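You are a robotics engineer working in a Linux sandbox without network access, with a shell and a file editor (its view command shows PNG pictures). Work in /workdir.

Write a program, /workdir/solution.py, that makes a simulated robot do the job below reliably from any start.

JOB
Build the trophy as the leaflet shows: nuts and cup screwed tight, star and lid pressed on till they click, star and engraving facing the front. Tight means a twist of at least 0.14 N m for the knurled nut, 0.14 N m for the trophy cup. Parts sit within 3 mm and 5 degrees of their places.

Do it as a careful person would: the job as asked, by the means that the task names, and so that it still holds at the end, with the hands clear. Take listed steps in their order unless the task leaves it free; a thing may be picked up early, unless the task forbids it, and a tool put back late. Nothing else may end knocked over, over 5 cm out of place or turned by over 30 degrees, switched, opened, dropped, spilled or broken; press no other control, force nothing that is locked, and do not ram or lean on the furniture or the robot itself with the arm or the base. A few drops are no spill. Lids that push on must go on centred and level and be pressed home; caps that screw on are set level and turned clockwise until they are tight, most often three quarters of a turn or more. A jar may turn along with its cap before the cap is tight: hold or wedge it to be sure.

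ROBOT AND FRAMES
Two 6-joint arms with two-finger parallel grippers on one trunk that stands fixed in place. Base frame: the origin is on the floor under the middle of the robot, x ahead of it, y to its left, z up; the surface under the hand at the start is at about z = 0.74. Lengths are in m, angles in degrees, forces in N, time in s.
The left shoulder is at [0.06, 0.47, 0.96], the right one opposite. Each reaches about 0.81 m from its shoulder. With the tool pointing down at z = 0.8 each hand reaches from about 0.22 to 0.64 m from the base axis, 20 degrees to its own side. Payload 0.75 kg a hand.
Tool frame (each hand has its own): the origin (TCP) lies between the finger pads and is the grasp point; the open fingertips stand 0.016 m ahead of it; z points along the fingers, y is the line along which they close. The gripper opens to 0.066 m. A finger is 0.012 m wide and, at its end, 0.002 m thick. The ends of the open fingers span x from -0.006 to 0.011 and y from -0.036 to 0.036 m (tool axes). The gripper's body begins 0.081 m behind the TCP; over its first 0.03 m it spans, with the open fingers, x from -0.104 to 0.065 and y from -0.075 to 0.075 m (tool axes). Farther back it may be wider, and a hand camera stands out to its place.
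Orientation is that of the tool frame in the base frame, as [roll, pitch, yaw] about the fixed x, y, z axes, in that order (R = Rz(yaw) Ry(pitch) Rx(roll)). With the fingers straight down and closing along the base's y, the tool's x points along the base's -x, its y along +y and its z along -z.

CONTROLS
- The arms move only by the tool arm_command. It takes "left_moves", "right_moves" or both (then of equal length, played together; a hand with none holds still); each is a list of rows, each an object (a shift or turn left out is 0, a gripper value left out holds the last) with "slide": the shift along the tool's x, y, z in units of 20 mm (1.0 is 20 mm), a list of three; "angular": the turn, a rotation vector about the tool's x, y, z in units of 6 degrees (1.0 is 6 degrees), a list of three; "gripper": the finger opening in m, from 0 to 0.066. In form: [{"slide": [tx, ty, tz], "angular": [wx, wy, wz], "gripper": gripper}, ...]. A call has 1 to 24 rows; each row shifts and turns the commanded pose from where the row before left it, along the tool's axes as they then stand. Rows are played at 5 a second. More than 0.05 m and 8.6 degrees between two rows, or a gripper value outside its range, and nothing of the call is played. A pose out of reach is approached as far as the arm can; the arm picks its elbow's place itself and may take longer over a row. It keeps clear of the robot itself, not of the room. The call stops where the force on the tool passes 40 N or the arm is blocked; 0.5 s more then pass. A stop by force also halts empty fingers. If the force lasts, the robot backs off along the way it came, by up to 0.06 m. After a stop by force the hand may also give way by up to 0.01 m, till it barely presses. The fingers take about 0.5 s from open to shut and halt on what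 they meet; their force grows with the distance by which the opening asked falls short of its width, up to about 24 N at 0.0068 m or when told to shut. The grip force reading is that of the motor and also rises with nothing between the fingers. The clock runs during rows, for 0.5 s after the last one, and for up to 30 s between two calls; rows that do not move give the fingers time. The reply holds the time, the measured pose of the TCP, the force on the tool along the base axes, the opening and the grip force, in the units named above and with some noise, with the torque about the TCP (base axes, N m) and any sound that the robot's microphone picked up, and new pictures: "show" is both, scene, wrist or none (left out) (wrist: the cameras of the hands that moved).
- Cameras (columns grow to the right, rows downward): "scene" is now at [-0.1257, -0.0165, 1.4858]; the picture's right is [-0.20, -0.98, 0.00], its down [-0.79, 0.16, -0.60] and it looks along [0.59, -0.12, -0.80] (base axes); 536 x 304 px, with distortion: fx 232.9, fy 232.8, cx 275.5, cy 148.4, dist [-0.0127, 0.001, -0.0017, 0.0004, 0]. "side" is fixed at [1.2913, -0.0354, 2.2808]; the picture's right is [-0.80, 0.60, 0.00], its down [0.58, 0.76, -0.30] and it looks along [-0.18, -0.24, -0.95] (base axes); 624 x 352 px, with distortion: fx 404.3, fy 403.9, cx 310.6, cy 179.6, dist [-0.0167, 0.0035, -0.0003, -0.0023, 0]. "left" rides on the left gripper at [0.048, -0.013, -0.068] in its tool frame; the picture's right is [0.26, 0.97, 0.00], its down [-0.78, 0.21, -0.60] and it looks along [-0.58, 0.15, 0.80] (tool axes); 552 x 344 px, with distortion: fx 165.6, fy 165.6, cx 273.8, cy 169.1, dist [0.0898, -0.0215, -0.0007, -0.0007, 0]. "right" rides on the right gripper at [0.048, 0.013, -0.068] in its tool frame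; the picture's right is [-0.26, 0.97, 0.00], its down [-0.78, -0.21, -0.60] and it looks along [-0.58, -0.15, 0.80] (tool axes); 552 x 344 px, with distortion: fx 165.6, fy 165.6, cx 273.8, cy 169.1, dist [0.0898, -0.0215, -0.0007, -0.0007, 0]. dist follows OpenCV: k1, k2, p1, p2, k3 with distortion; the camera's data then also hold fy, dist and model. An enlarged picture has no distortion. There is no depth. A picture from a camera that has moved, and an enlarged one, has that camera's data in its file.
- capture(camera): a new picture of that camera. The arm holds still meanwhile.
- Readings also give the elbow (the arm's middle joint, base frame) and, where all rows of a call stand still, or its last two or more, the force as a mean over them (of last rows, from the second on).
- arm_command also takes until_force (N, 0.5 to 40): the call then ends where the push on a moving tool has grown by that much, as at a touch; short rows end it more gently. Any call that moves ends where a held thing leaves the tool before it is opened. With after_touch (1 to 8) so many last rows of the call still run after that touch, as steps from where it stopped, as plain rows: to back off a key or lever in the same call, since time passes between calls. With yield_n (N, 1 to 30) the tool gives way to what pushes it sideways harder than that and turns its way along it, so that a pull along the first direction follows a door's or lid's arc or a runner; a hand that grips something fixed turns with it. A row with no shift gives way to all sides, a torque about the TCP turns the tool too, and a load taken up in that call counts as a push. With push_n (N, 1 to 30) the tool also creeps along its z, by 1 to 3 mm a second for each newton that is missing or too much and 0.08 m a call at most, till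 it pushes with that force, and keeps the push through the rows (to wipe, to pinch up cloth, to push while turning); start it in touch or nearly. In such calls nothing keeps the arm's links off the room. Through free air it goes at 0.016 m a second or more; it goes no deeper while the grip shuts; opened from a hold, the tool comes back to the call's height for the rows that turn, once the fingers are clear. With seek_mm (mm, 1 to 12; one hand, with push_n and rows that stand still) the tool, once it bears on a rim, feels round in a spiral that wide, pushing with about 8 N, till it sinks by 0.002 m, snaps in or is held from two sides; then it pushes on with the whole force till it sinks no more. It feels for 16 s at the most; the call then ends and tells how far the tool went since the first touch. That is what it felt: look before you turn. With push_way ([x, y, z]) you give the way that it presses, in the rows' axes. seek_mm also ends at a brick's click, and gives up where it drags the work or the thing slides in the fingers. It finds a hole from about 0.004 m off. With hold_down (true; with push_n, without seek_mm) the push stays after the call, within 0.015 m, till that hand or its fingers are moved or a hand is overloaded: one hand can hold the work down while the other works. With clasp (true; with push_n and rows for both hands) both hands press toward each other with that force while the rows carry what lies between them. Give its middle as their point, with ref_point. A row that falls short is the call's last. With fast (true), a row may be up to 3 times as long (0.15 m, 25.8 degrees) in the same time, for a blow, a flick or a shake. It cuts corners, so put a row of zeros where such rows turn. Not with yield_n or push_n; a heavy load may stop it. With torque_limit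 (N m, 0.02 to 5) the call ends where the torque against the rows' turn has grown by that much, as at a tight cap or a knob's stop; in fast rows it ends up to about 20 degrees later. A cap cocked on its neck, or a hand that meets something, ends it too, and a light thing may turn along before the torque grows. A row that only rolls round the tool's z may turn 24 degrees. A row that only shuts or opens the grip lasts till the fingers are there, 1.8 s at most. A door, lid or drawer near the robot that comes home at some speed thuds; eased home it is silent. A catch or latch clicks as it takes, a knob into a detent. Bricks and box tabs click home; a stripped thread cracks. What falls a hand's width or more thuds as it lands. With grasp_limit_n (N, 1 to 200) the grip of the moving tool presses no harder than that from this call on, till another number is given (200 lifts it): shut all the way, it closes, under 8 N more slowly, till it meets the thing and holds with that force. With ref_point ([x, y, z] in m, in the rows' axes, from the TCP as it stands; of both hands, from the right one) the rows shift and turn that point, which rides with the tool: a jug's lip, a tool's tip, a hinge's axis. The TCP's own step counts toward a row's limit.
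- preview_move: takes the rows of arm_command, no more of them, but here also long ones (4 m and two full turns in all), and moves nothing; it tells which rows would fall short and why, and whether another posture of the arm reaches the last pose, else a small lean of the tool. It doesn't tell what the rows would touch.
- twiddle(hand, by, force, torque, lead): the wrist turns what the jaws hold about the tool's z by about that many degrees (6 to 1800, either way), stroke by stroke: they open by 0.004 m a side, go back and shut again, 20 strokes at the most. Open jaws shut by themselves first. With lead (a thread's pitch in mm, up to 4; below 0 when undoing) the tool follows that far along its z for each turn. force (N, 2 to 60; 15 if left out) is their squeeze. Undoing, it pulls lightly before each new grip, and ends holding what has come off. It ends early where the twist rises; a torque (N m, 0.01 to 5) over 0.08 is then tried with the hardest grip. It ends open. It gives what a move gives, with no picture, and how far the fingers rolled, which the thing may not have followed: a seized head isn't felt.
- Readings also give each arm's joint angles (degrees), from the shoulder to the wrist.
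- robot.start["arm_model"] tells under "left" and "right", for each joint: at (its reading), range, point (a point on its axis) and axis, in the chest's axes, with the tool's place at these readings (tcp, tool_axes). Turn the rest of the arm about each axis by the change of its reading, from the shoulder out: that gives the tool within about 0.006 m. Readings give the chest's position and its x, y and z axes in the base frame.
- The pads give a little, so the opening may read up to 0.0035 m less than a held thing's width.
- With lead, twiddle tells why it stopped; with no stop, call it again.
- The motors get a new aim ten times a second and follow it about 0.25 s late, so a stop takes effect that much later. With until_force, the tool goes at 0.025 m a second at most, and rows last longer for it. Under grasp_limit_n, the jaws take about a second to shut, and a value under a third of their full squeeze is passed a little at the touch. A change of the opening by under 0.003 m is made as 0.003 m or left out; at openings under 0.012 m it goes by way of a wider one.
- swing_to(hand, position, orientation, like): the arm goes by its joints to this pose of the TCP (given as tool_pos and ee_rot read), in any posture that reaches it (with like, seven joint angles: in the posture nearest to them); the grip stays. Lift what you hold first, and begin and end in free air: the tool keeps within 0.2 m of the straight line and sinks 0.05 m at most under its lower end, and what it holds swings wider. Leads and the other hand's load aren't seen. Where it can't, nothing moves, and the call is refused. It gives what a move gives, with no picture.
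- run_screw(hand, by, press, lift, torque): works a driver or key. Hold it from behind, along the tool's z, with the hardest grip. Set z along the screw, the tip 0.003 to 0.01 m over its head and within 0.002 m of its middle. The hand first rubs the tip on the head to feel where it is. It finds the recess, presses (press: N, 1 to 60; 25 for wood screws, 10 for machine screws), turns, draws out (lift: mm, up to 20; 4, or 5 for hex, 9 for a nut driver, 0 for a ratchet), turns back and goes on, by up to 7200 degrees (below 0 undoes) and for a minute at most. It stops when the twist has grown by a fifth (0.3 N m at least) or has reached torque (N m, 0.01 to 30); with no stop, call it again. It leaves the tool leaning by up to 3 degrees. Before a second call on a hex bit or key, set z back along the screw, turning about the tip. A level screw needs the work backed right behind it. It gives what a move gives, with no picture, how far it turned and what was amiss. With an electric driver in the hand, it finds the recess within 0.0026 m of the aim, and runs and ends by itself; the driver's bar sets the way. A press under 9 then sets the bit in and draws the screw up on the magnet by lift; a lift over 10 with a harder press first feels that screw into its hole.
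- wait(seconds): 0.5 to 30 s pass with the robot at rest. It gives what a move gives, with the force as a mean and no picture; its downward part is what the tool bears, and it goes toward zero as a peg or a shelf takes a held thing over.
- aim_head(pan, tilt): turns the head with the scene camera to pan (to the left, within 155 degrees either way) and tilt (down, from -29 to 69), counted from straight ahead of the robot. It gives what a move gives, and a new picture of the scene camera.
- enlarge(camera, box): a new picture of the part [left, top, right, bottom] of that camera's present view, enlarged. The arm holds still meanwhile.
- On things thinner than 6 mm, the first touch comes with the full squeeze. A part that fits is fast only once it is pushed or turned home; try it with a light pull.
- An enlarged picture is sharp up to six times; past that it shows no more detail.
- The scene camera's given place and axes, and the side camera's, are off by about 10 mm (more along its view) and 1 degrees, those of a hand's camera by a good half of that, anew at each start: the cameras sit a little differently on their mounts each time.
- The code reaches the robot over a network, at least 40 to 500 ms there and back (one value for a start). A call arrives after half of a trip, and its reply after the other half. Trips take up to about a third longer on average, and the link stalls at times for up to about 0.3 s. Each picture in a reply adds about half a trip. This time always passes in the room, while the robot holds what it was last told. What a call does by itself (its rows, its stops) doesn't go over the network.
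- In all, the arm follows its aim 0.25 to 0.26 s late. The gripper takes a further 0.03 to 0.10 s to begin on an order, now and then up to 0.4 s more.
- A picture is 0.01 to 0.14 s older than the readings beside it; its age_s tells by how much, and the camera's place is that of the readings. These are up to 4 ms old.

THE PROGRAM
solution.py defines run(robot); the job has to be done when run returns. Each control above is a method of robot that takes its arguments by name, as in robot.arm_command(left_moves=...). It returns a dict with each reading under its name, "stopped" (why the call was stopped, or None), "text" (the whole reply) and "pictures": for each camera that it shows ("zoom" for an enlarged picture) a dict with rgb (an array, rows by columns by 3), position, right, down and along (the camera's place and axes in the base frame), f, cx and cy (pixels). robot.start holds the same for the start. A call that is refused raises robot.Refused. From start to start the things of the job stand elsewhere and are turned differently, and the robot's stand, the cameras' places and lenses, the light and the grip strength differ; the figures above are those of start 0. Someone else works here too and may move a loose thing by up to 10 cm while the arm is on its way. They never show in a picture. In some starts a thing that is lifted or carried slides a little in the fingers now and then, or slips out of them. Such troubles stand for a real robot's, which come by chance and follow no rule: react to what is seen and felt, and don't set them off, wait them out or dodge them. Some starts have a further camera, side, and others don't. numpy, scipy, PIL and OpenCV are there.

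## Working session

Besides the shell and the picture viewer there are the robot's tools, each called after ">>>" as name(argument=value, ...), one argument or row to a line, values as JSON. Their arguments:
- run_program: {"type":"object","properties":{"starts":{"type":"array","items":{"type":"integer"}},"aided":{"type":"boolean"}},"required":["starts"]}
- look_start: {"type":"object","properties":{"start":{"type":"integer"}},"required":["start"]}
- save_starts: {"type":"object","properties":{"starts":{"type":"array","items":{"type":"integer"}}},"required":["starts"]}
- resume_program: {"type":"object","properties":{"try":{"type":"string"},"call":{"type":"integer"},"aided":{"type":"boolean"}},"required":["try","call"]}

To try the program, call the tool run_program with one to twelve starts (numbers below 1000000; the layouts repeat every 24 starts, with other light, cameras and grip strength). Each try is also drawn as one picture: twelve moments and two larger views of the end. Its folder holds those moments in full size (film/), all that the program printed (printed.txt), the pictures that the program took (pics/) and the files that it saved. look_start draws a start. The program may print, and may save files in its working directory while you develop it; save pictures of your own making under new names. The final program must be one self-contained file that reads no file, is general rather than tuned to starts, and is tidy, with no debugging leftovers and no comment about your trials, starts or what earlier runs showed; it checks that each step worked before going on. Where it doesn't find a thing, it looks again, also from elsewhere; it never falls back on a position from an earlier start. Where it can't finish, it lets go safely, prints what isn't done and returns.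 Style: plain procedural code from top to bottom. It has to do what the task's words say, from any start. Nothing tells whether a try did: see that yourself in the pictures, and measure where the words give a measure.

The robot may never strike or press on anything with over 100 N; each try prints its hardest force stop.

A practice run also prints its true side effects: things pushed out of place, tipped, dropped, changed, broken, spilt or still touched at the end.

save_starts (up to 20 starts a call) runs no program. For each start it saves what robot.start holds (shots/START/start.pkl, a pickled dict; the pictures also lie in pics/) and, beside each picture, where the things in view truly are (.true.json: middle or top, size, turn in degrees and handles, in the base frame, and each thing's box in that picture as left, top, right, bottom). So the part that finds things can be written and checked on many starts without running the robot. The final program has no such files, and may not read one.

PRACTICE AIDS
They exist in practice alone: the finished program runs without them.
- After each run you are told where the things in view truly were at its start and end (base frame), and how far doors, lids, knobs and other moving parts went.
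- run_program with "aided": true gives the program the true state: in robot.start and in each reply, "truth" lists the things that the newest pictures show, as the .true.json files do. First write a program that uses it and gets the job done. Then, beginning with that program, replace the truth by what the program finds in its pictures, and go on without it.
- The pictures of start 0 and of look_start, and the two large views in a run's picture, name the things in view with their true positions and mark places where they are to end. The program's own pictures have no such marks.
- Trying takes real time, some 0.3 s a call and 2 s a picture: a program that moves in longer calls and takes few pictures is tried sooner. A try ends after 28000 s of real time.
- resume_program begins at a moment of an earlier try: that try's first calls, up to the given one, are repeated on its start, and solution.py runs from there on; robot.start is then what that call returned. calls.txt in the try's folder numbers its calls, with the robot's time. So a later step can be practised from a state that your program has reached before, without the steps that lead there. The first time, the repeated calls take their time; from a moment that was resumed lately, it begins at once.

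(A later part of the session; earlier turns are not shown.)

```bash
cd /workdir; cat src/a_head.py src/b_geom.py src/c_models.py
```

```text
"""Builds the trophy with two soft arms, steered by the head camera and the hand cameras.

The mat's printed grid is the ruler of the job: every picture is registered against it, which gives the true pose
of the camera and so of the hand. Parts are found and measured by fitting their outlines to the edges in pictures.
Poses are 4 x 4 matrices in the mat's frame: its origin is the middle of the mat's top, x points away from the robot.
"""
import cv2
import numpy as np
from scipy.spatial import ConvexHull
from scipy.spatial.transform import Rotation

MM = 0.001
DEG = np.pi / 180
UP = np.array([0.0, 0.0, 1.0])
TABLE_HEIGHT = 0.740
TABLE_Z = -0.012
MAT_HALF = np.array([0.265, 0.430])
GRID = 0.050


# ---------------------------------------------------------------- poses

def unit(v):
    v = np.asarray(v, float)
    return v / np.maximum(np.linalg.norm(v, axis=-1, keepdims=True), 1e-12)


def turn(rotvec):
    return Rotation.from_rotvec(np.array(rotvec, float)).as_matrix()


def rotvec(R):
    return Rotation.from_matrix(np.array(R, float)).as_rotvec()


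def spin(axis, angles):
    c, s, R = np.cos(angles), np.sin(angles), np.zeros(np.shape(angles) + (3, 3))
    i, j = (axis + 1) % 3, (axis + 2) % 3
    R[..., axis, axis], R[..., i, i], R[..., j, j], R[..., i, j], R[..., j, i] = 1, c, c, -s, s
    return R


def pose(position=(0, 0, 0), R=np.eye(3)):
    T = np.eye(4)
    T[:3, :3], T[:3, 3] = R, position
    return T


def inverse(T):
    return pose(-T[:3, :3].T @ T[:3, 3], T[:3, :3].T)


def apply(T, points):
    return np.asarray(points, float) @ T[:3, :3].T + T[:3, 3]


def shifted(T, shift):
    return pose(T[:3, 3] + shift, T[:3, :3])


def nudged(T, step, pivot):
    """T turned about the pivot by step[3:] and shifted by step[:3], both in world axes."""
    R = turn(step[3:])
    return pose(R @ (T[:3, 3] - pivot) + pivot + step[:3], R @ T[:3, :3])


def difference(A, B):
    """The shift and the turn, in world axes, that take pose B to pose A."""
    return np.r_[A[:3, 3] - B[:3, 3], rotvec(A[:3, :3] @ B[:3, :3].T)]


def between(A, B, share):
    return nudged(A, share * difference(B, A), A[:3, 3])


def least_turn(a, b):
    """The smallest rotation that takes direction a to direction b."""
    axis = np.cross(a, b)
    angle = np.arctan2(np.linalg.norm(axis), np.dot(a, b))
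    if np.linalg.norm(axis) < 1e-9:
        axis = np.cross(a, [0.6, 0.8, 0.1])
    return turn(unit(axis) * angle)


def tilt_of(T):
    return np.arccos(np.clip(T[2, 2], -1, 1))


def spread(shift, angle):
    """Covariance of a pose from its standard deviations (numbers, or one for each world axis)."""
    return np.diag(np.r_[np.ones(3) * shift, np.ones(3) * angle] ** 2)


# ---------------------------------------------------------------- solids
# A solid is a set of convex pieces (what it hides and what it can hit), samples of its edges (what pictures show
# of it) and points on its skin. An edge sample holds a point, a tangent, the normals of the two faces that meet
# there, and 1 where the edge is sharp. Sizes are given in millimetres.

def convex_piece(points):
    hull = ConvexHull(points)
    planes = hull.equations[np.unique(hull.equations.round(5), axis=0, return_index=True)[1]]
    corners = points[hull.vertices]
    middle = (corners.min(0) + corners.max(0)) / 2
    return {'planes': planes, 'corners': corners, 'middle': middle,
            'radius': np.linalg.norm(corners - middle, axis=1).max()}


def along(a, b, step):
    count = max(1, int(round(np.linalg.norm(b - a) / step)))
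    return a + (b - a) * ((np.arange(count) + 0.5) / count)[:, None]


def edge_rows(points, tangent, normal_a, normal_b, sharp):
    columns = [np.broadcast_to(c, points.shape) for c in (points, unit(tangent), normal_a, normal_b)]
    return np.hstack(columns + [np.full((len(points), 1), float(sharp))])


def lathe(profile, bores=(), at=(0, 0, 0), sides=72):
    """A turned solid from its (radius, height) outline, bottom to top; bores are circles on its end faces."""
    profile = np.array(profile, float) * MM
    outline = np.vstack([[0, profile[0, 1]], profile, [0, profile[-1, 1]]])
    slopes = unit(np.diff(outline, axis=0))
    normals = np.c_[slopes[:, 1], -slopes[:, 0]]
    angles = np.arange(sides) * 2 * np.pi / sides

    def ring(rz, a):
        return np.c_[rz[0] * np.cos(a), rz[0] * np.sin(a), np.full(len(a), rz[1])]

    edges, pieces, skin = [], [], []
    for k, corner in enumerate(profile):
        some = angles[::1 if corner[0] > 8 * MM else 3]
        if np.linalg.det(normals[k:k + 2]) > 0:
            edges.append(edge_rows(ring(corner, some), ring((1, 0), some + np.pi / 2), ring(normals[k], some),
                                   ring(normals[k + 1], some), normals[k] @ normals[k + 1] < np.cos(45 * DEG)))
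    for radius, height in np.array(bores, float).reshape(-1, 2) * MM:
        face = UP if height > profile[0, 1] else -UP
        edges.append(edge_rows(ring((radius, height), angles[::3]), ring((1, 0), angles[::3] + np.pi / 2),
                               face, face, True))
    for k in range(len(outline) - 1):
        low, high = outline[k], outline[k + 1]
        for rz in np.vstack([low, along(low, high, 5 * MM)]):
            skin.append(ring(rz, np.linspace(0, 2 * np.pi, int(2 * np.pi * rz[0] / (5 * MM)) + 2)[1:]))
        if high[1] - low[1] > 0.1 * MM:
            pieces.append(convex_piece(np.vstack([ring(low, angles[::3]), ring(high, angles[::3])])))
            for rz in along(low, high, 1.8 * MM):
                edges.append(edge_rows(ring(rz, angles), ring(high - low, angles),
                                       ring(normals[k], angles - np.pi / sides),
                                       ring(normals[k], angles + np.pi / sides), False))
    return placed({'pieces': pieces, 'edges': np.vstack(edges), 'skin': np.vstack(skin)}, pose(np.array(at) * MM))


def prism(outline, low, high, step=2.5):
    """A prism along z over a counter-clockwise outline that is star-shaped about its middle."""
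    outline, low, high, step = np.array(outline, float) * MM, low * MM, high * MM, step * MM
    middle = outline.mean(0)
    sides = unit(np.roll(outline, -1, 0) - outline)
    normals = np.c_[sides[:, 1], -sides[:, 0], np.zeros(len(sides))]
    convex = [np.cross(normals[k - 1], normals[k])[2] > 0 for k in range(len(outline))]

    def column(points):
        return np.array([[x, y, z] for x, y in points for z in (low, high)])

    edges, pieces, skin = [], [], [column(outline)]
    for k, corner in enumerate(outline):
        following = outline[(k + 1) % len(outline)]
        for z, face in ((low, -UP), (high, UP)):
            edges.append(edge_rows(along(np.r_[corner, z], np.r_[following, z], step), np.r_[sides[k], 0],
                                   face, normals[k], True))
        if convex[k]:
            edges.append(edge_rows(along(np.r_[corner, low], np.r_[corner, high], step), UP,
                                   normals[k - 1], normals[k], True))
            pieces.append(convex_piece(column([middle, outline[k - 1], corner, following])))
        for rim in np.vstack([corner, along(corner, following, 2.5 * step)]):
            skin.append(along(np.r_[rim, low], np.r_[rim, high], 2.5 * step))
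            skin.append(column(np.vstack([rim, along(rim, middle, 3 * step)])))
    if all(convex):
        pieces = [convex_piece(column(outline))]
    return {'pieces': pieces, 'edges': np.vstack(edges), 'skin': np.vstack(skin)}


def block(xs, ys, zs, step=2.5):
    return prism([(xs[0], ys[0]), (xs[1], ys[0]), (xs[1], ys[1]), (xs[0], ys[1])], zs[0], zs[1], step)


def placed(solid, T):
    R = T[:3, :3]
    edges = solid['edges'].copy()
    edges[:, :3] = apply(T, edges[:, :3])
    edges[:, 3:12] = (edges[:, 3:12].reshape(-1, 3) @ R.T).reshape(-1, 9)
    return {'pieces': [convex_piece(apply(T, p['corners'])) for p in solid['pieces']], 'edges': edges,
            'skin': apply(T, solid['skin'])}


def joined(*solids):
    whole = {'pieces': [p for s in solids for p in s['pieces']],
             'edges': np.vstack([s['edges'] for s in solids]), 'skin': np.vstack([s['skin'] for s in solids])}
    corners = np.vstack([p['corners'] for p in whole['pieces']])
    whole['corners'] = corners[ConvexHull(corners).vertices]
    whole['middle'] = (corners.min(0) + corners.max(0)) / 2
    whole['radius'] = np.linalg.norm(corners - whole['middle'], axis=1).max()
    return whole


def hidden(points, eye, bodies, slack=0.4 * MM):
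    """Which points lie behind one of the bodies, (solid, pose) pairs, as seen from the eye."""
    covered = np.zeros(len(points), bool)
    for solid, T in bodies:
        back = inverse(T)
        start = apply(back, eye)
        rays = apply(back, points) - start
        lengths = np.linalg.norm(rays, axis=1)
        rays = rays / lengths[:, None]
        for piece in solid['pieces']:
            to_middle = piece['middle'] - start
            reach = rays @ to_middle
            close = np.flatnonzero((to_middle @ to_middle - reach ** 2 < (piece['radius'] - min(slack, 0)) ** 2)
                                   & (lengths > reach - piece['radius']) & ~covered)
            if len(close):
                outside = piece['planes'][:, :3] @ start + piece['planes'][:, 3] + slack
                rate = rays[close] @ piece['planes'][:, :3].T
                crossing = -outside / np.where(np.abs(rate) < 1e-9, 1e-9, rate)
                enter = np.where(rate <= -1e-9, crossing, 0).max(1).clip(0)
                leave = np.where(rate > -1e-9, crossing, np.inf).min(1)
                covered[close] = enter < np.minimum(leave, lengths[close])
    return covered


def depth_outside(solid, points):
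    """About how far each point, given in the solid's frame, lies outside the solid (negative inside)."""
    gaps = np.full(len(points), 1.0)
    for piece in solid['pieces']:
        rough = np.linalg.norm(points - piece['middle'], axis=1) - piece['radius']
        close = rough < 30 * MM
        rough[close] = np.maximum(rough[close], (points[close] @ piece['planes'][:, :3].T
                                                 + piece['planes'][:, 3]).max(1, initial=-1))
        gaps = np.minimum(gaps, rough)
    return gaps


# ---------------------------------------------------------------- the parts and the hand

def star_solid():
    radii = np.tile([21.0, 9.5], 5)
    angles = np.pi / 2 + np.arange(10) * np.pi / 5
    flat = prism(np.c_[radii * np.cos(angles), 40 + radii * np.sin(angles)], -3.2, 3.2, 1.5)
    facing_x = pose(R=np.array([[0, 0, 1], [1, 0, 0], [0, 1, 0]]))
    return joined(lathe([(12.5, 0), (12.5, 11.5), (2.7, 11.5), (2.7, 32)], [(4.2, 0)]), placed(flat, facing_x))


def rod(x, y, low, high):
    return lathe([(2.5, low), (2.5, high)], at=(x, y, 0), sides=24)


SOLIDS = {
    'base': joined(block((-55, 55), (-85, 85), (3, 30)), block((-44.8, -33.2), (-45.6, 45.6), (30, 38)),
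                   rod(14, -56, 30, 137.5), rod(14, 56, 30, 137.5), rod(14, 0, 30, 38)),
    'deck': joined(block((-26, 26), (-78, 78), (0, 14)), rod(0, 0, 14, 78)),
    'plate': joined(block((-2, 2), (-40, 40), (0, 32), 2.0)),
    'star': star_solid(),
    'foot': joined(lathe([(23, 0), (23, 7.5), (18.3, 12)], [(3.4, 12), (5.1, 0)])),
    'tall column': joined(lathe([(16.6, 0), (16.6, 70)], [(5, 0), (5, 70)])),
    'short column': joined(lathe([(12.8, 0), (12.8, 32)], [(5, 0), (5, 32)])),
    'nut': joined(lathe([(12.1, 0), (12.1, 13)], [(4.1, 0), (4.1, 13)])),
    'riser': joined(lathe([(18, 0), (18, 7.8), (14.2, 14)], [(3.4, 14), (5.1, 0)])),
    'collar': joined(lathe([(19, 0), (19, 8)], [(5.1, 0), (5.1, 8)])),
    'cup': joined(lathe([(16.8, 0), (7.6, 15), (7.6, 21), (17.3, 25.4), (22.8, 32.6), (27, 46.3), (27, 66)],
                        [(23.4, 66), (4.1, 0)])),
    'lid': joined(lathe([(21.2, 0), (21.2, 5.7), (28, 5.7), (28, 8.6), (15.7, 15.9), (3.9, 18), (3.9, 21.2),
                         (7.9, 24.7), (7.9, 33.6), (4, 39)])),
}
ROUND = {'foot', 'tall column', 'short column', 'nut', 'riser', 'collar', 'cup', 'lid'}
REVERSIBLE = {'tall column', 'short column', 'nut', 'collar'}
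DECK_REST = 0.008


def hull_solid(*clouds):
    pieces = [convex_piece(np.array(c, float) * MM) for c in clouds]
    return joined({'pieces': pieces, 'edges': np.zeros((0, 13)), 'skin': np.vstack([p['corners'] for p in pieces])})


def slab(section, half):
    return [(x, y, z) for x, z in section for y in (-half, half)]


def finger_solid(side):
    """One finger in the tool's frame, with the inner face of its tip on the plane y = 0."""
    sections = ((16, -2, 9, 0, 2), (-36, -19, 19, 4, 25), (-50, -27, 27, 5, 28), (-59, -27, 27, 5.5, 28),
                (-76, -19, 19, 5.5, 28))
    rings = [[(x, side * y, z) for x in (x0, x1) for y in (y0, y1)] for z, x0, x1, y0, y1 in sections]
    return hull_solid(rings[0] + rings[1], rings[1] + rings[2] + rings[3] + rings[4])


def hand_body(side):
    """Rail, drive, wrist, the housing on the back and the hand camera, which sits off to one side."""
    camera = [(x, side * 14 + y, z) for x, z in ((39, -80), (52, -66), (65, -80), (52, -94)) for y in (-14, 14)]
    return hull_solid(slab([(-23, -75), (21, -75), (21, -106), (-23, -106)], 76),
                      slab([(-39, -83), (31, -98), (31, -106), (28, -200), (-28, -200), (-39, -132)], 30),
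                      slab([(-114, -115), (-103, -91), (-60, -109), (-38, -110), (-38, -132), (-73, -135)], 25),
                      camera, slab([(20, -80), (45, -78), (45, -90), (20, -92)], 20))


FINGERS = {side: finger_solid(side) for side in (1, -1)}
SIDE = {'left': 1, 'right': -1}
HAND_BODY = {hand: hand_body(-side) for hand, side in SIDE.items()}
OPEN = 0.066


def fingers_at(tool, opening):
    return [(FINGERS[side], tool @ pose([0, side * opening / 2, 0])) for side in (1, -1)]


def finger_rows(opening):
    """The straight edges of the fingertips that the hand camera sees, in the tool's frame."""
    lines = np.array([[(-1.9, 0, 16), (8.7, 0, 16)], [(-1.9, 0, 16), (-13.6, 2.8, -20)],
                      [(8.7, 0, 16), (15.2, 16.6, -20)]]) * MM
    rows = []
    for side in (1, -1):
        for a, b in (lines + [0, opening / 2, 0]) * [1, side, 1]:
            rows += [np.r_[p, unit(b - a), 0] for p in along(a, b, MM)[1:-1]]
    return np.array(rows)
```

```bash
cd /workdir; cat src/d_vision.py
```

```text
# ---------------------------------------------------------------- pictures

def make_view(picture):
    """A picture without distortion, with its camera's pose and the layers that the fits work on."""
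    rgb = np.ascontiguousarray(picture['rgb'])
    f, centre = picture['f'], np.array([picture['cx'], picture['cy']])
    if picture.get('dist') is not None:
        given = np.array([[f, 0, centre[0]], [0, picture.get('fy', f), centre[1]], [0, 0, 1]])
        wanted = np.array([[f, 0, centre[0]], [0, f, centre[1]], [0, 0, 1]])
        maps = cv2.initUndistortRectifyMap(given, np.array(picture['dist'], float), None, wanted,
                                           rgb.shape[1::-1], cv2.CV_32FC1)
        rgb = cv2.remap(rgb, *maps, cv2.INTER_LINEAR, borderMode=cv2.BORDER_REPLICATE)
    axes = turn(rotvec(np.array([picture['right'], picture['down'], picture['along']]).T))
    logs = np.log(cv2.GaussianBlur(rgb.astype(np.float32), (0, 0), 0.6) + 14)
    colour = np.dstack([0.7 * logs.mean(2), logs[..., 0] - logs[..., 1], logs[..., 1] - logs[..., 2]])
    smooth = cv2.GaussianBlur(colour, (0, 0), 1.5)
    red = ((smooth[..., 1] > 0.3) & (smooth[..., 2] < 0.42 * smooth[..., 1]) & (smooth[..., 2] > -0.2))
    inner = cv2.erode(red.astype(np.uint8), np.ones((7, 7), np.uint8))
    lines = cv2.GaussianBlur(logs[..., 1], (0, 0), 0.6) - cv2.GaussianBlur(logs[..., 1], (0, 0), 3.0)
    return {'T': pose(picture['position'], axes), 'f': f, 'centre': centre, 'size': np.array(rgb.shape[1::-1]),
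            'rgb': rgb, 'colour': colour, 'red': red, 'lines': lines.clip(-0.05, 0.05) * inner, 'screens': []}


def project(view, points):
    local = (np.asarray(points) - view['T'][:3, 3]) @ view['T'][:3, :3]
    return view['centre'] + view['f'] * local[..., :2] / np.maximum(local[..., 2:], 1e-3)


def on_plane(view, pixels, z):
    """Where the rays through the pixels meet the level plane at height z."""
    pixels = np.asarray(pixels, float)
    rays = np.concatenate([(pixels - view['centre']) / view['f'], np.ones_like(pixels[..., :1])], -1)
    rays = rays @ view['T'][:3, :3].T
    return view['T'][:3, 3] + rays * (z - view['T'][2, 3]) / np.minimum(rays[..., 2:], -1e-3)


def inside(view, pixels, border=2):
    return np.all((pixels >= border) & (pixels <= view['size'] - 1 - border), axis=-1)


def sample(layer, pixels):
    flat = pixels.reshape(-1, 2).astype(np.float32).clip(-9999, 9999)
    padded = np.zeros((-(-len(flat) // 1024) * 1024 or 1024, 2), np.float32)
    padded[:len(flat)] = flat
    values = cv2.remap(layer, padded.reshape(-1, 1024, 2), None, cv2.INTER_LINEAR, borderMode=cv2.BORDER_REPLICATE)
    return values.reshape((-1,) + layer.shape[2:])[:len(flat)].reshape(pixels.shape[:-1] + layer.shape[2:])


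def visible_edges(view, solid, T, others=()):
    """The solid's outline and sharp edges in this view, as rows of point, tangent and kind, in its own frame.

    The kind is 1 on the outline, whose tangents run so that the solid lies to their right, and 0 inside it."""
    edges, eye = solid['edges'], apply(inverse(T), view['T'][:3, 3])
    sight = eye - edges[:, :3]
    front_a, front_b = (edges[:, 6:9] * sight).sum(1) > 0, (edges[:, 9:12] * sight).sum(1) > 0
    outline = front_a != front_b
    chosen = outline | (front_a & (edges[:, 12] > 0))
    edges, sight, outline = edges[chosen], sight[chosen], outline[chosen]
    outward = np.sign((np.cross(sight, edges[:, 3:6]) * (edges[:, 6:9] + edges[:, 9:12])).sum(1) + 1e-12)
    rows = np.c_[edges[:, :3], edges[:, 3:6] * outward[:, None], outline]
    rows = rows[inside(view, project(view, apply(T, rows[:, :3])))]
    points = apply(T, rows[:, :3])
    keep = ~hidden(points, view['T'][:3, 3], [(solid, T)] + list(others))
    keep &= ~hidden(points, view['T'][:3, 3], view['screens'], -1.0 * MM)
    return rows[keep]


def edge_frames(view, rows, T):
    """Pixels and unit normals of edge rows; on an outline the normals point outward."""
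    pixels = project(view, apply(T, rows[:, :3]))
    tangents = unit(project(view, apply(T, rows[:, :3] + rows[:, 3:6] * 0.2 * MM)) - pixels)
    return pixels, np.c_[tangents[:, 1], -tangents[:, 0]]


def profiles(view, rows, T, reach):
    """How strongly the picture shows each row's edge (or grid line, kind 2) at offsets along its normal."""
    pixels, normals = edge_frames(view, rows, T)
    offsets = np.arange(-reach - 1, reach + 1.01, 0.5)
    across = normals[:, None, None] * offsets[None, None, :, None]
    strength = np.zeros((len(rows), len(offsets)))
    line = rows[:, 6] == 2
    if line.any():
        span = rows[line, None, :3] + rows[line, None, 3:6] * np.linspace(-11, 11, 14)[:, None] * MM
        strength[line] = sample(view['lines'], project(view, apply(T, span))[:, :, None] + across[line]).mean(1) / 0.012
    if not line.all():
        tangents = np.c_[-normals[:, 1], normals[:, 0]]
        span = pixels[:, None] + tangents[:, None] * np.array([-1.6, 0, 1.6])[:, None]
        colours = sample(view['colour'], span[~line, :, None] + across[~line]).mean(1)
        strength[~line, 1:-1] = np.linalg.norm(colours[:, 2:] - colours[:, :-2], axis=2) / 0.07
    return pixels, normals, offsets, strength


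def find_edges(view, rows, T, reach, count=3):
    """For each row the strongest edges near it: their places along the normal and weights from 0 to 1."""
    pixels, normals, offsets, s = profiles(view, rows, T, reach)
    left, middle, right = s[:, 1:-3], s[:, 2:-2], s[:, 3:-1]
    peaks = np.where((middle > left) & (middle >= right) & (middle > 0.3), middle, 0)
    best = np.argsort(-peaks, axis=1)[:, :count]
    left, middle, right, peaks = (np.take_along_axis(a, best, 1) for a in (left, middle, right, peaks))
    places = offsets[2:-2][best] + 0.25 * (right - left) / np.maximum(2 * middle - left - right, 1e-6) * (peaks > 0)
    weights = np.minimum(peaks, 1) ** 2 * np.minimum(1, 2.5 * peaks / np.maximum(peaks[:, :1], 1e-6))
    return normals, places + (pixels * normals).sum(1)[:, None], weights


def fit_pose(views, rows_of, start, covariance, pivot=None, reaches=(8, 4, 2), guess=None):
    """Moves a body until its edges, rows_of(view, pose), lie on those of the views.

    The covariance, about the pivot, holds it near the start. Gives the pose, its covariance, the share of the
    edges that the pictures confirm, their number, and how unlikely the move was."""
    pivot = start[:3, 3] if pivot is None else pivot
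    own_pivot, prior = apply(inverse(start), pivot), np.linalg.inv(covariance)
    T = start if guess is None else guess
    for reach in reaches:
        found = [(v, rows) + find_edges(v, rows, T, reach) for v in views for rows in [rows_of(v, T)] if len(rows)]
        for scale in np.geomspace(max(reach / 2, 0.8), max(reach / 6, 0.6), 4):
            centre = apply(T, own_pivot)
            away = np.r_[centre - pivot, rotvec(T[:3, :3] @ start[:3, :3].T)]
            normal, pull, confirmed, total = prior.copy(), -prior @ away, 0.0, 0
            for view, rows, normals, places, weights in found:
                points = apply(T, rows[:, :3])
                pixels = project(view, points)
                misses = places - (pixels * normals).sum(1)[:, None]
                liking = weights / (1 + (misses / scale) ** 2) ** 2
                pick = liking.argmax(1)[:, None]
                miss, weight = np.take_along_axis(misses, pick, 1)[:, 0], liking.max(1)
                depth = (points - view['T'][:3, 3]) @ view['T'][:3, 2]
                slope = np.c_[normals * view['f'], -((pixels - view['centre']) * normals).sum(1)] / depth[:, None]
                slope = slope @ view['T'][:3, :3].T
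                jacobian = np.c_[slope, np.cross(points - centre, slope)]
                weight = weight * np.where(rows[:, 6] == 2, 2.0, 0.5) / scale ** 2
                normal += jacobian.T @ (jacobian * weight[:, None])
                pull += jacobian.T @ (miss * weight)
                confirmed += (weights * np.exp(-0.5 * (misses / 1.0) ** 2)).max(1).sum()
                total += len(rows)
            T = nudged(T, np.linalg.solve(normal, pull), centre)
    return {'T': T, 'covariance': np.linalg.inv(normal), 'share': confirmed / max(total, 1), 'count': total,
            'surprise': away @ prior @ away}


def search_pose(views, rows_of, start, covariance, pivot=None, tries=1500, keep=5):
    """Like fit_pose, from the most promising of many poses drawn from the covariance."""
    pivot = start[:3, 3] if pivot is None else pivot
    draws = np.random.default_rng(0).standard_normal((tries, 6)) * np.linspace(0, 1, tries)[:, None] ** 0.3 * 1.3
    steps = draws @ np.linalg.cholesky(covariance).T
    turns = turn(steps[:, 3:])
    scores, reach = np.zeros(tries), 4
    for view in views:
        rows = rows_of(view, start)
        rows = rows[::len(rows) // 250 + 1]
        if len(rows):
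            points = np.einsum('kij,nj->kni', turns, apply(start, rows[:, :3]) - pivot) + pivot + steps[:, None, :3]
            pixels, normals = edge_frames(view, rows, start)
            moves = ((project(view, points) - pixels) * normals).sum(2)
            widest = int(np.clip(np.percentile(np.abs(moves), 95), 4, 90))
            blur = np.clip(widest / 10, 1, 4)
            reach = max(reach, int(2.5 * blur))
            strength = cv2.dilate(profiles(view, rows, start, widest)[3].clip(0, 1.5) ** 2, np.ones((1, 3)))
            strength = cv2.GaussianBlur(strength, (2 * int(6 * blur) + 1, 1), 2 * blur)
            columns = np.round(2 * (moves + widest + 1)).astype(int).clip(0, strength.shape[1] - 1)
            scores += strength[np.arange(len(rows)), columns].sum(1)
    fits, tried = [], []
    for k in np.r_[0, np.argsort(-scores)[:60]]:
        if len(fits) <= keep and all(np.linalg.norm(draws[k] - draws[j]) > 0.8 for j in tried):
            tried.append(k)
            guess = nudged(start, steps[k], pivot)
            fits.append(fit_pose(views, rows_of, start, covariance, pivot, (reach, reach // 2 + 1, 3), guess))
    most = max(fit['count'] for fit in fits)
    best = max(fits, key=lambda fit: fit['share'] * (fit['count'] / max(most, 1)) ** 0.5 - 0.003 * fit['surprise'])
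    return fit_pose(views, rows_of, start, covariance, pivot, (3, 2), best['T'])


def mat_rows():
    """The mat's grid lines, in pieces of 25 mm, and the rim of its top, about the middle of the top."""
    rows = []
    for axis in (0, 1):
        run, side = np.eye(3)[axis], np.eye(3)[1 - axis]
        length, width = np.floor(MAT_HALF / GRID)[[axis, 1 - axis]] * GRID
        for offset in np.arange(-width, width + MM, GRID):
            rows += [np.r_[p, run, 2] for p in along(side * offset - run * length, side * offset + run * length, 0.025)]
        for sign in (-1, 1):
            middle = side * sign * MAT_HALF[1 - axis]
            rows += [np.r_[p, run, 0] for p in along(middle - run * MAT_HALF[axis], middle + run * MAT_HALF[axis], 0.008)]
    return np.array(rows)


MAT_ROWS = mat_rows()


def landmarks(view, bodies, steady):
    """Rows, in world axes, of the mat and of the steady bodies, as far as none of the bodies hides them."""
    eye = view['T'][:3, 3]
    sight = MAT_ROWS[:, :3] - eye
    rows = MAT_ROWS[inside(view, project(view, MAT_ROWS[:, :3]), 4) & (sight @ view['T'][:3, 2] > 0.02)
                    & (unit(sight)[:, 2] < -0.2)
                    & ((np.linalg.norm(sight, axis=1) < view['f'] / 600) | (MAT_ROWS[:, 6] < 2))]
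    rows = [rows[~hidden(rows[:, :3], eye, bodies + view['screens'], -2 * MM)]]
    for solid, T in steady:
        own = visible_edges(view, solid, T, [b for b in bodies if b[1] is not T])
        rows.append(np.c_[apply(T, own[:, :3]), own[:, 3:6] @ T[:3, :3].T, own[:, 6]])
    return np.vstack(rows)


def corrected(view, correction):
    return dict(view, T=correction @ view['T'], screens=[(s, correction @ T) for s, T in view['screens']])


def register(view, bodies, steady, covariance, pivot, tries):
    """Finds the correction that the camera's pose needs for the mat and the steady bodies to lie where they are seen."""
    def rows_of(seen, world):
        return landmarks(corrected(seen, inverse(world)), bodies, steady)

    fit = search_pose([view], rows_of, np.eye(4), covariance, pivot, tries, 1 + tries // 500)
    return dict(fit, correction=inverse(fit['T']))


def fit_solid(view, solid, T, covariance, others=(), tries=0):
    """Fits a solid to a view, by a search if tries are given; the covariance is about the solid's middle."""
    def rows_of(seen, at):
        return visible_edges(seen, solid, at, others)

    middle = apply(T, solid['middle'])
    if tries:
        return search_pose([view], rows_of, T, covariance, middle, tries, 1 + tries // 500)
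    return fit_pose([view], rows_of, T, covariance, middle, (5, 3, 2))


def silhouette(view, bodies):
    mask = np.zeros(view['size'][::-1], np.uint8)
    for solid, T in bodies:
        for piece in solid['pieces']:
            corners = cv2.convexHull((16 * project(view, apply(T, piece['corners'])).clip(-9999, 9999)).astype(np.int32))
            cv2.fillConvexPoly(mask, corners, 1, cv2.LINE_8, 4)
    return mask


def window(view, low, high):
    """The part of a view between two pixel corners, for drawing silhouettes, and its slices."""
    low, high = np.clip(low, 0, view['size']).astype(int), np.clip(high, 0, view['size']).astype(int)
    return dict(view, centre=view['centre'] - low, size=high - low), np.s_[low[1]:high[1], low[0]:high[0]]


def stitched(pictures):
    """One picture from enlargements that were all taken from one place."""
    def lens(p):
        return np.array([[p['f'], 0, p['cx']], [0, p['f'], p['cy']], [0, 0, 1]]) @ [p['right'], p['down'], p['along']]

    first = pictures[0]
    maps = [lens(first) @ np.linalg.inv(lens(p)) for p in pictures]
    height, width = first['rgb'].shape[:2]
    frame = np.array([[[0, 0], [width, 0], [width, height], [0, height]]], float)
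    corners = np.vstack([cv2.perspectiveTransform(frame, H)[0] for H in maps])
    low, size = corners.min(0), np.ptp(corners, axis=0).astype(int)
    fade = np.outer(*[np.minimum(np.arange(n), np.arange(n)[::-1]).clip(0, 30) for n in (height, width)])
    total = sum(cv2.warpPerspective(np.dstack([p['rgb'] * fade[..., None], fade]).astype(np.float32),
                                    np.array([[1, 0, -low[0]], [0, 1, -low[1]], [0, 0, 1]]) @ H, tuple(size.tolist()))
                for p, H in zip(pictures, maps))
    rgb = (total[..., :3] / np.maximum(total[..., 3:], 1e-3)).clip(0, 255).astype(np.uint8)
    return dict(first, rgb=rgb, cx=first['cx'] - low[0], cy=first['cy'] - low[1])
```

```bash
cd /workdir; cat src/e_find.py src/f_arm.py; cat dev/dv.py dev/truth.py
```

```text
# ---------------------------------------------------------------- finding the parts

COLOURS = {'base': 'grey', 'deck': 'grey', 'collar': 'grey', 'tall column': 'blue', 'short column': 'blue'}
# The ways in which a part can rest, as tilt and roll in degrees; the rare ones only come about by a fall.
USUAL_RESTS = {'star': [(100, 0), (0, 0)], 'cup': [(0, 0), (78, 0)], 'tall column': [(0, 0), (90, 0)],
               'short column': [(0, 0), (90, 0)]}
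RARE_RESTS = {'star': [(80, 90)], 'cup': [(180, 0)], 'lid': [(128, 0)], 'nut': [(90, 0)], 'foot': [(180, 0)],
              'riser': [(180, 0), (90, 0)], 'collar': [(90, 0)], 'plate': [(90, 0)]}
MAT = joined(block(MAT_HALF[0] * np.array([-1000, 1000]), MAT_HALF[1] * np.array([-1000, 1000]), (-40, 0), 50))


def colour_classes(view):
    """Sorts the pixels by their hue beside the mat's: ground (mat or wood), gold, blue, grey and glare."""
    pixels = np.dstack(np.meshgrid(np.arange(view['size'][0]), np.arange(view['size'][1])))
    spots = on_plane(view, pixels, 0)[..., :2]
    on_mat = np.all(np.abs(spots) < MAT_HALF - 3 * MM, axis=2)
    colour = cv2.GaussianBlur(view['colour'], (0, 0), 0.7)
    reference = np.median(colour[view['red']], axis=0) if view['red'].sum() > 500 else np.array([3.2, 0.55, 0.06])
    light, redness, yellowness = np.moveaxis(colour - reference, 2, 0)
    wood = ~on_mat & (np.abs(redness + yellowness) < 0.17) & (yellowness > 0) & (yellowness < 0.45)
    red = (redness > -0.27) & (np.abs(yellowness) < 0.2)
    pale = (redness <= -0.27) & (np.abs(yellowness) < 0.25) & ~wood
    table = np.all((spots > [-0.55, -0.62]) & (spots < [0.3, 0.62]), axis=2) & view['rgb'].any(2)
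    return {'ground': wood | red, 'gold': table & (yellowness >= 0.2) & ~(wood | pale), 'grey': table & pale,
            'blue': table & (yellowness < -0.25), 'glare': pale & (light > 0.45)}


def rests(name, spot):
    """Orientations in which the part may lie near the spot: (rotation, leans on the mat's rim, is rare)."""
    flat = []
    for rare, table in enumerate((USUAL_RESTS.get(name, [(0, 0)]), RARE_RESTS.get(name, []))):
        for tilt, roll in table:
            alike = tilt in (0, 180) and name in ROUND
            half = tilt == 0 or name in REVERSIBLE
            yaws = [0] if alike else np.arange(0, 180 if half else 360, 12)
            flat += [(spin(2, yaw * DEG) @ spin(1, tilt * DEG) @ spin(2, roll * DEG), False, rare) for yaw in yaws]
    over = np.abs(spot[:2]) - MAT_HALF
    if abs(over.max()) > SOLIDS[name]['radius'] + 20 * MM or name in ('base', 'deck', 'plate'):
        return flat
    hinge = np.cross(UP, np.eye(3)[over.argmax()] * np.sign(spot[over.argmax()]))
    return flat + [(turn(hinge * lean * DEG) @ R, True, rare) for R, _, rare in flat for lean in (14, 28, 40)
                   if not rare and (lean < 30 or R[2, 2] > 0.9)]


def on_sight_line(view, pixel, solid, R, level):
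    """The pose that puts the solid's middle at the pixel and its lowest point at the level."""
    offsets = (solid['corners'] - solid['middle']) @ R.T
    return pose(on_plane(view, pixel, level - offsets[:, 2].min()) - R @ solid['middle'], R)


def rested(view, pixel, name, R, leaning):
    """Where on the pixel's line of sight the part can rest in this orientation, or None."""
    solid = SOLIDS[name]
    T = on_sight_line(view, pixel, solid, R, DECK_REST if name == 'deck' else 0)
    if not leaning and np.all(np.abs(apply(T, solid['middle'])[:2]) < MAT_HALF + 3 * MM):
        return T
    T = on_sight_line(view, pixel, solid, R, TABLE_Z)
    gap = depth_outside(MAT, apply(T, solid['skin'])).min()
    return T if gap > -4 * MM and (gap < 3 * MM or not leaning) else None


def evidence_for(view, evidence, solid, T):
    """The area, in square millimetres, over which the evidence speaks for the solid, and its share of the outline."""
    pixels = project(view, apply(T, solid['corners']))
    part, slices = window(view, pixels.min(0) - 1, pixels.max(0) + 2)
    if part['size'].min() < 3:
        return 0.0, 0.0
    values = evidence[slices][silhouette(part, [(solid, T)]) > 0]
    pixel_size = (apply(T, solid['middle']) - view['T'][:3, 3]) @ view['T'][:3, 2] / view['f'] / MM
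    return values.sum() * pixel_size ** 2, values.sum() / max(np.count_nonzero(values), 0.3 * len(values), 1)


def best_guess(view, evidence, box, name, others):
    """The pose of the named part that explains a patch of colour best: its outline's fill first, then its edges."""
    solid, middle = SOLIDS[name], (box[0] + box[1]) / 2
    spot = on_plane(view, middle, 0.01)
    reach = 1.2 * solid['radius'] * view['f'] / max((spot - view['T'][:3, 3]) @ view['T'][:3, 2], 0.05)
    slices = window(view, box[0] - 1.5 * reach, box[1] + 1.5 * reach)[1]
    stamp_view = dict(view, centre=view['centre'] - middle + int(reach), size=np.array([2 * int(reach) + 1] * 2))
    near = np.pad(evidence[slices], int(reach))
    guesses = []
    for R, leaning, rare in rests(name, spot):
        stamp = silhouette(stamp_view, [(solid, on_sight_line(view, middle, solid, R, 0))])
        scores = cv2.matchTemplate(near, stamp.astype(np.float32), cv2.TM_CCORR)
        _, score, _, at = cv2.minMaxLoc(scores)
        T = rested(view, np.add(at, [slices[1].start, slices[0].start]), name, R, leaning)
        if T is not None and score > 0.12 * stamp.sum():
            guesses.append((score * (0.9 if rare else 1), T, leaning, rare))
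    best = {'score': 0.0}
    for _, T, leaning, rare in sorted(guesses, key=lambda guess: -guess[0])[:6]:
        sway = (7 if leaning else 4 if tilt_of(T) > 0.1 else 0.7) * DEG
        fit = fit_solid(view, solid, T, spread([3 * MM, 3 * MM, 0.7 * MM], [sway, sway, 8 * DEG]), others)
        area, fill = evidence_for(view, evidence, solid, fit['T'])
        score = max(area, 0) ** 0.5 * max(fill, 0) * fit['share'] ** 2 * (0.8 if rare else 0.93 if leaning else 1)
        if fill > 0.4 and fit['share'] > 0.4 and score > best['score']:
            best = {'score': score, 'name': name, 'T': fit['T'], 'share': fit['share'], 'fill': fill}
    return best


def find_parts(view, names, known):
    """Looks for the named parts among the patches of colour that the known bodies don't explain."""
    classes, names, bodies, found = colour_classes(view), list(names), list(known), []
    explained = cv2.dilate(silhouette(view, known + view['screens']), np.ones((3, 3))) > 0
    for group in (['base', 'deck'], ['tall column', 'short column'], ['collar'],
                  ['plate', 'cup', 'lid', 'foot', 'star', 'riser', 'nut']):
        own, guesses = classes[COLOURS.get(group[0], 'gold')], {}
        while set(group) & set(names):
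            evidence = np.select([explained, own, classes['ground'], classes['glare']], [0, 1, -1, 0.6], -0.3)
            patches = cv2.morphologyEx((own & ~explained).astype(np.uint8), cv2.MORPH_OPEN, np.ones((2, 2)))
            patches = cv2.morphologyEx(patches, cv2.MORPH_CLOSE, np.ones((5, 5)))
            options = []
            for left, top, width, height, area in cv2.connectedComponentsWithStats(patches)[2][1:]:
                box = np.array([[left, top], [left + width, top + height]])
                size = area ** 0.5 * np.linalg.norm(on_plane(view, box.mean(0), 0) - view['T'][:3, 3]) / view['f']
                for name in sorted(set(group) & set(names)):
                    if 0.25 * SOLIDS[name]['radius'] < size < 0.25:
                        key = (name, left, top, area)
                        if key not in guesses:
                            guesses[key] = best_guess(view, evidence.astype(np.float32), box, name, bodies)
                        options.append(guesses[key])
            options = [guess for guess in options if guess['score'] > 0]
            if not options:
                break
            best = max(options, key=lambda guess: guess['score'])
            found.append(best)
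            names.remove(best['name'])
            bodies.append((SOLIDS[best['name']], best['T']))
            explained |= cv2.dilate(silhouette(view, bodies[-1:]), np.ones((5, 5))) > 0
            middle = apply(best['T'], SOLIDS[best['name']]['middle'])
            guesses = {key: guess for key, guess in guesses.items() if 'T' not in guess
                       or np.linalg.norm(apply(guess['T'], SOLIDS[guess['name']]['middle']) - middle) > 0.1}
    return found


def find_mat(view):
    """The mat's rough pose in the base frame, from the largest red patch on the table; None if there is none."""
    pixels = np.argwhere(view['red'])[:, ::-1]
    spots = on_plane(view, pixels, TABLE_HEIGHT - TABLE_Z)
    mask = np.zeros(view['red'].shape, np.uint8)
    mask[tuple(pixels[(spots[:, 0] > 0.15) & (spots[:, 0] < 1.1) & (np.abs(spots[:, 1]) < 0.8)].T[::-1])] = 1
    count, labels, stats, _ = cv2.connectedComponentsWithStats(cv2.morphologyEx(mask, cv2.MORPH_OPEN, np.ones((3, 3))))
    if count < 2:
        return None
    spots = on_plane(view, np.argwhere(labels == 1 + stats[1:, 4].argmax())[:, ::-1], TABLE_HEIGHT - TABLE_Z)
    yaw = (cv2.minAreaRect(spots[:, :2].astype(np.float32))[2] + 45) % 90 - 45
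    low, high = np.percentile(spots @ spin(2, yaw * DEG), [0.3, 99.7], axis=0)
    if abs(high[1] - low[1] - 2 * MAT_HALF[1]) > 0.08:
        return None
    return pose(spin(2, yaw * DEG) @ [low[0] + MAT_HALF[0], (low[1] + high[1]) / 2, low[2]], spin(2, yaw * DEG))


def find_leaflet(view):
    """A block round the leaflet, which stands on the mat's far half and leans back; None if it isn't seen."""
    pixels = np.argwhere(colour_classes(view)['grey'])[:, ::-1]
    spots = on_plane(view, pixels, 0)
    mask = np.zeros(view['size'][::-1], np.uint8)
    mask[tuple(pixels[(spots[:, 0] > 0) & (np.abs(spots[:, 1]) < MAT_HALF[1] + 0.03)].T[::-1])] = 1
    count, labels, stats, _ = cv2.connectedComponentsWithStats(cv2.morphologyEx(mask, cv2.MORPH_OPEN, np.ones((7, 7))))
    if count < 2:
        return None
    spots = on_plane(view, np.argwhere(labels == 1 + stats[1:, 4].argmax())[:, ::-1], 0) / MM
    front = np.percentile(spots[:, 0], 1)
    sides = np.percentile(spots[spots[:, 0] < front + 30, 1], [0, 100])
    if sides[1] - sides[0] < 200:
        return None
    upright = prism([(front - 3, 0), (front + 180, 0), (front + 180, 280), (front + 70, 280)], -sides[1], -sides[0], 5)
    return joined(placed(upright, pose(R=spin(0, np.pi / 2))))


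# ---------------------------------------------------------------- the arm's geometry
# Joints are counted so that both arms are alike: swing, shoulder, elbow, forearm roll, wrist, tool roll.

def arm_geometry(start, hand):
    model = start['arm_model'][hand]
    points, used = np.array(model['point']), [0, 1, 3, 4, 5, 6]
    signs = np.array([-1, 1, 1, -1, 1, -1]) if hand == 'left' else np.ones(6)
    upper = points[3] - points[1]
    return {'hand': hand, 'shoulder': points[1] + np.array(start['chest position']), 'signs': signs,
            'upper': np.linalg.norm(upper), 'fore': np.linalg.norm(points[5] - points[3]),
            'tool': np.linalg.norm(np.array(model['tcp']) - points[5]),
            'crook': np.arcsin(upper[:2] @ unit(points[5, :2] - points[1, :2]) / np.linalg.norm(upper))
            - model['at'][1] * DEG,
            'limits': np.sort(np.array(model['range'])[used] * signs[:, None] * DEG, axis=1)}


def forward(arm, q):
    """The tool's pose at these joint angles, and a point on each joint's axis with the axis."""
    swung = spin(2, q[0])
    elbow = arm['shoulder'] + swung @ spin(1, q[1] + arm['crook']) @ UP * arm['upper']
    forearm = swung @ spin(1, q[1] + q[2]) @ spin(2, q[3])
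    wrist = elbow + forearm[:, 2] * arm['fore']
    R = forearm @ spin(1, q[4]) @ spin(2, q[5])
    points = np.array([arm['shoulder'], arm['shoulder'], elbow, wrist, wrist, wrist])
    axes = np.array([UP, swung[:, 1], swung[:, 1], forearm[:, 2], forearm[:, 1], R[:, 2]])
    return pose(wrist + R[:, 2] * arm['tool'], R), points, axes


def solve_joints(arm, tools, flipped=False):
    """Joint angles for tool poses, elbow up, and by how much each wrist lies inside the arm's full stretch."""
    R = tools[..., :3, :3]
    wrist = tools[..., :3, 3] - R[..., :, 2] * arm['tool'] - arm['shoulder']
    swing, out = np.arctan2(wrist[..., 1], wrist[..., 0]), np.hypot(wrist[..., 0], wrist[..., 1])
    a, b, c = arm['upper'], arm['fore'], np.linalg.norm(wrist, axis=-1)
    bend = np.arccos(np.clip((c * c - a * a - b * b) / (2 * a * b), -1, 1))
    upper = np.arctan2(out, wrist[..., 2]) - np.arctan2(b * np.sin(bend), a + b * np.cos(bend))
    rest = np.swapaxes(spin(2, swing) @ spin(1, upper + bend), -1, -2) @ R
    way = -1 if flipped else 1
    joints = [swing, upper - arm['crook'], bend + arm['crook'], np.arctan2(way * rest[..., 1, 2], way * rest[..., 0, 2]),
              way * np.arccos(rest[..., 2, 2].clip(-1, 1)), np.arctan2(way * rest[..., 2, 1], -way * rest[..., 2, 0])]
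    return np.stack(joints, -1), a + b - c


def read_tool(reading, hand):
    angles = np.array(reading[hand + '_ee_rot'], float)
    return pose(reading[hand + '_tool_pos'], Rotation.from_euler('xyz', angles, degrees=True).as_matrix())


def read_joints(arm, reading):
    return np.array(reading[arm['hand'] + '_joint angles'])[[0, 1, 3, 4, 5, 6]] * arm['signs'] * DEG


import sys, json, glob, pickle, time, os
sys.path.insert(0,'/workdir/dev')
for _f in sorted(glob.glob('/workdir/src/*.py')): exec(compile(open(_f).read(),_f,'exec'))
np.set_printoptions(precision=2, suppress=True, linewidth=170)
def loadpic(f):
    d=json.load(open(f.replace('.png','.json')))
    d={k:(np.array(v) if isinstance(v,list) else v) for k,v in d.items()}
    d['rgb']=cv2.imread(f)[:,:,::-1].copy(); return d
def draw(view,items,scale=2,text=None):
    im=cv2.resize(view['rgb'],None,fx=scale,fy=scale,interpolation=cv2.INTER_CUBIC)
    for rows,T,col in items:
        if len(rows)==0: continue
        for u in project(view,apply(T,rows[:,:3])):
            cv2.circle(im,tuple(int(x) for x in ((u+.5)*scale-.5)*16),16 if scale>1.2 else 10,col,-1,cv2.LINE_AA,4)
    if text: cv2.putText(im,text,(4,16),0,.5,(0,255,0),1,cv2.LINE_AA)
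    return im
def sheet(ims,cols=2,out='/tmp/m.png'):
    h=max(i.shape[0] for i in ims); w=max(i.shape[1] for i in ims); r=-(-len(ims)//cols)
    M=np.zeros((h*r,w*cols,3),'u1')
    for k,i in enumerate(ims): M[k//cols*h:k//cols*h+i.shape[0],k%cols*w:k%cols*w+i.shape[1]]=i
    cv2.imwrite(out,M[:,:,::-1])
def d6(A,B):
    d=difference(A,B); return np.r_[d[:3]*1000,d[3:]/DEG]
NAMES={'wide column foot':'foot','tall column':'tall column','upper deck':'deck','small riser':'riser','short column':'short column','flat collar':'collar','engraved plate':'plate','knurled nut':'nut','star ornament':'star','trophy cup':'cup','trophy lid':'lid','trophy base':'base'}
def tool_of(r,h): return pose(r[h+'_tool_pos'],Rotation.from_euler('xyz',r[h+'_ee_rot'],degrees=True).as_matrix())
import json,glob
def things(s):
    th={}
    for f in glob.glob(f'/workdir/shots/{s}/pics/*.true.json'):
        for t in json.load(open(f))['things']:
            k=(t['name'],tuple(t['centre']))
            if k not in th: th[k]=t
    return [th[k] for k in sorted(th)]
```

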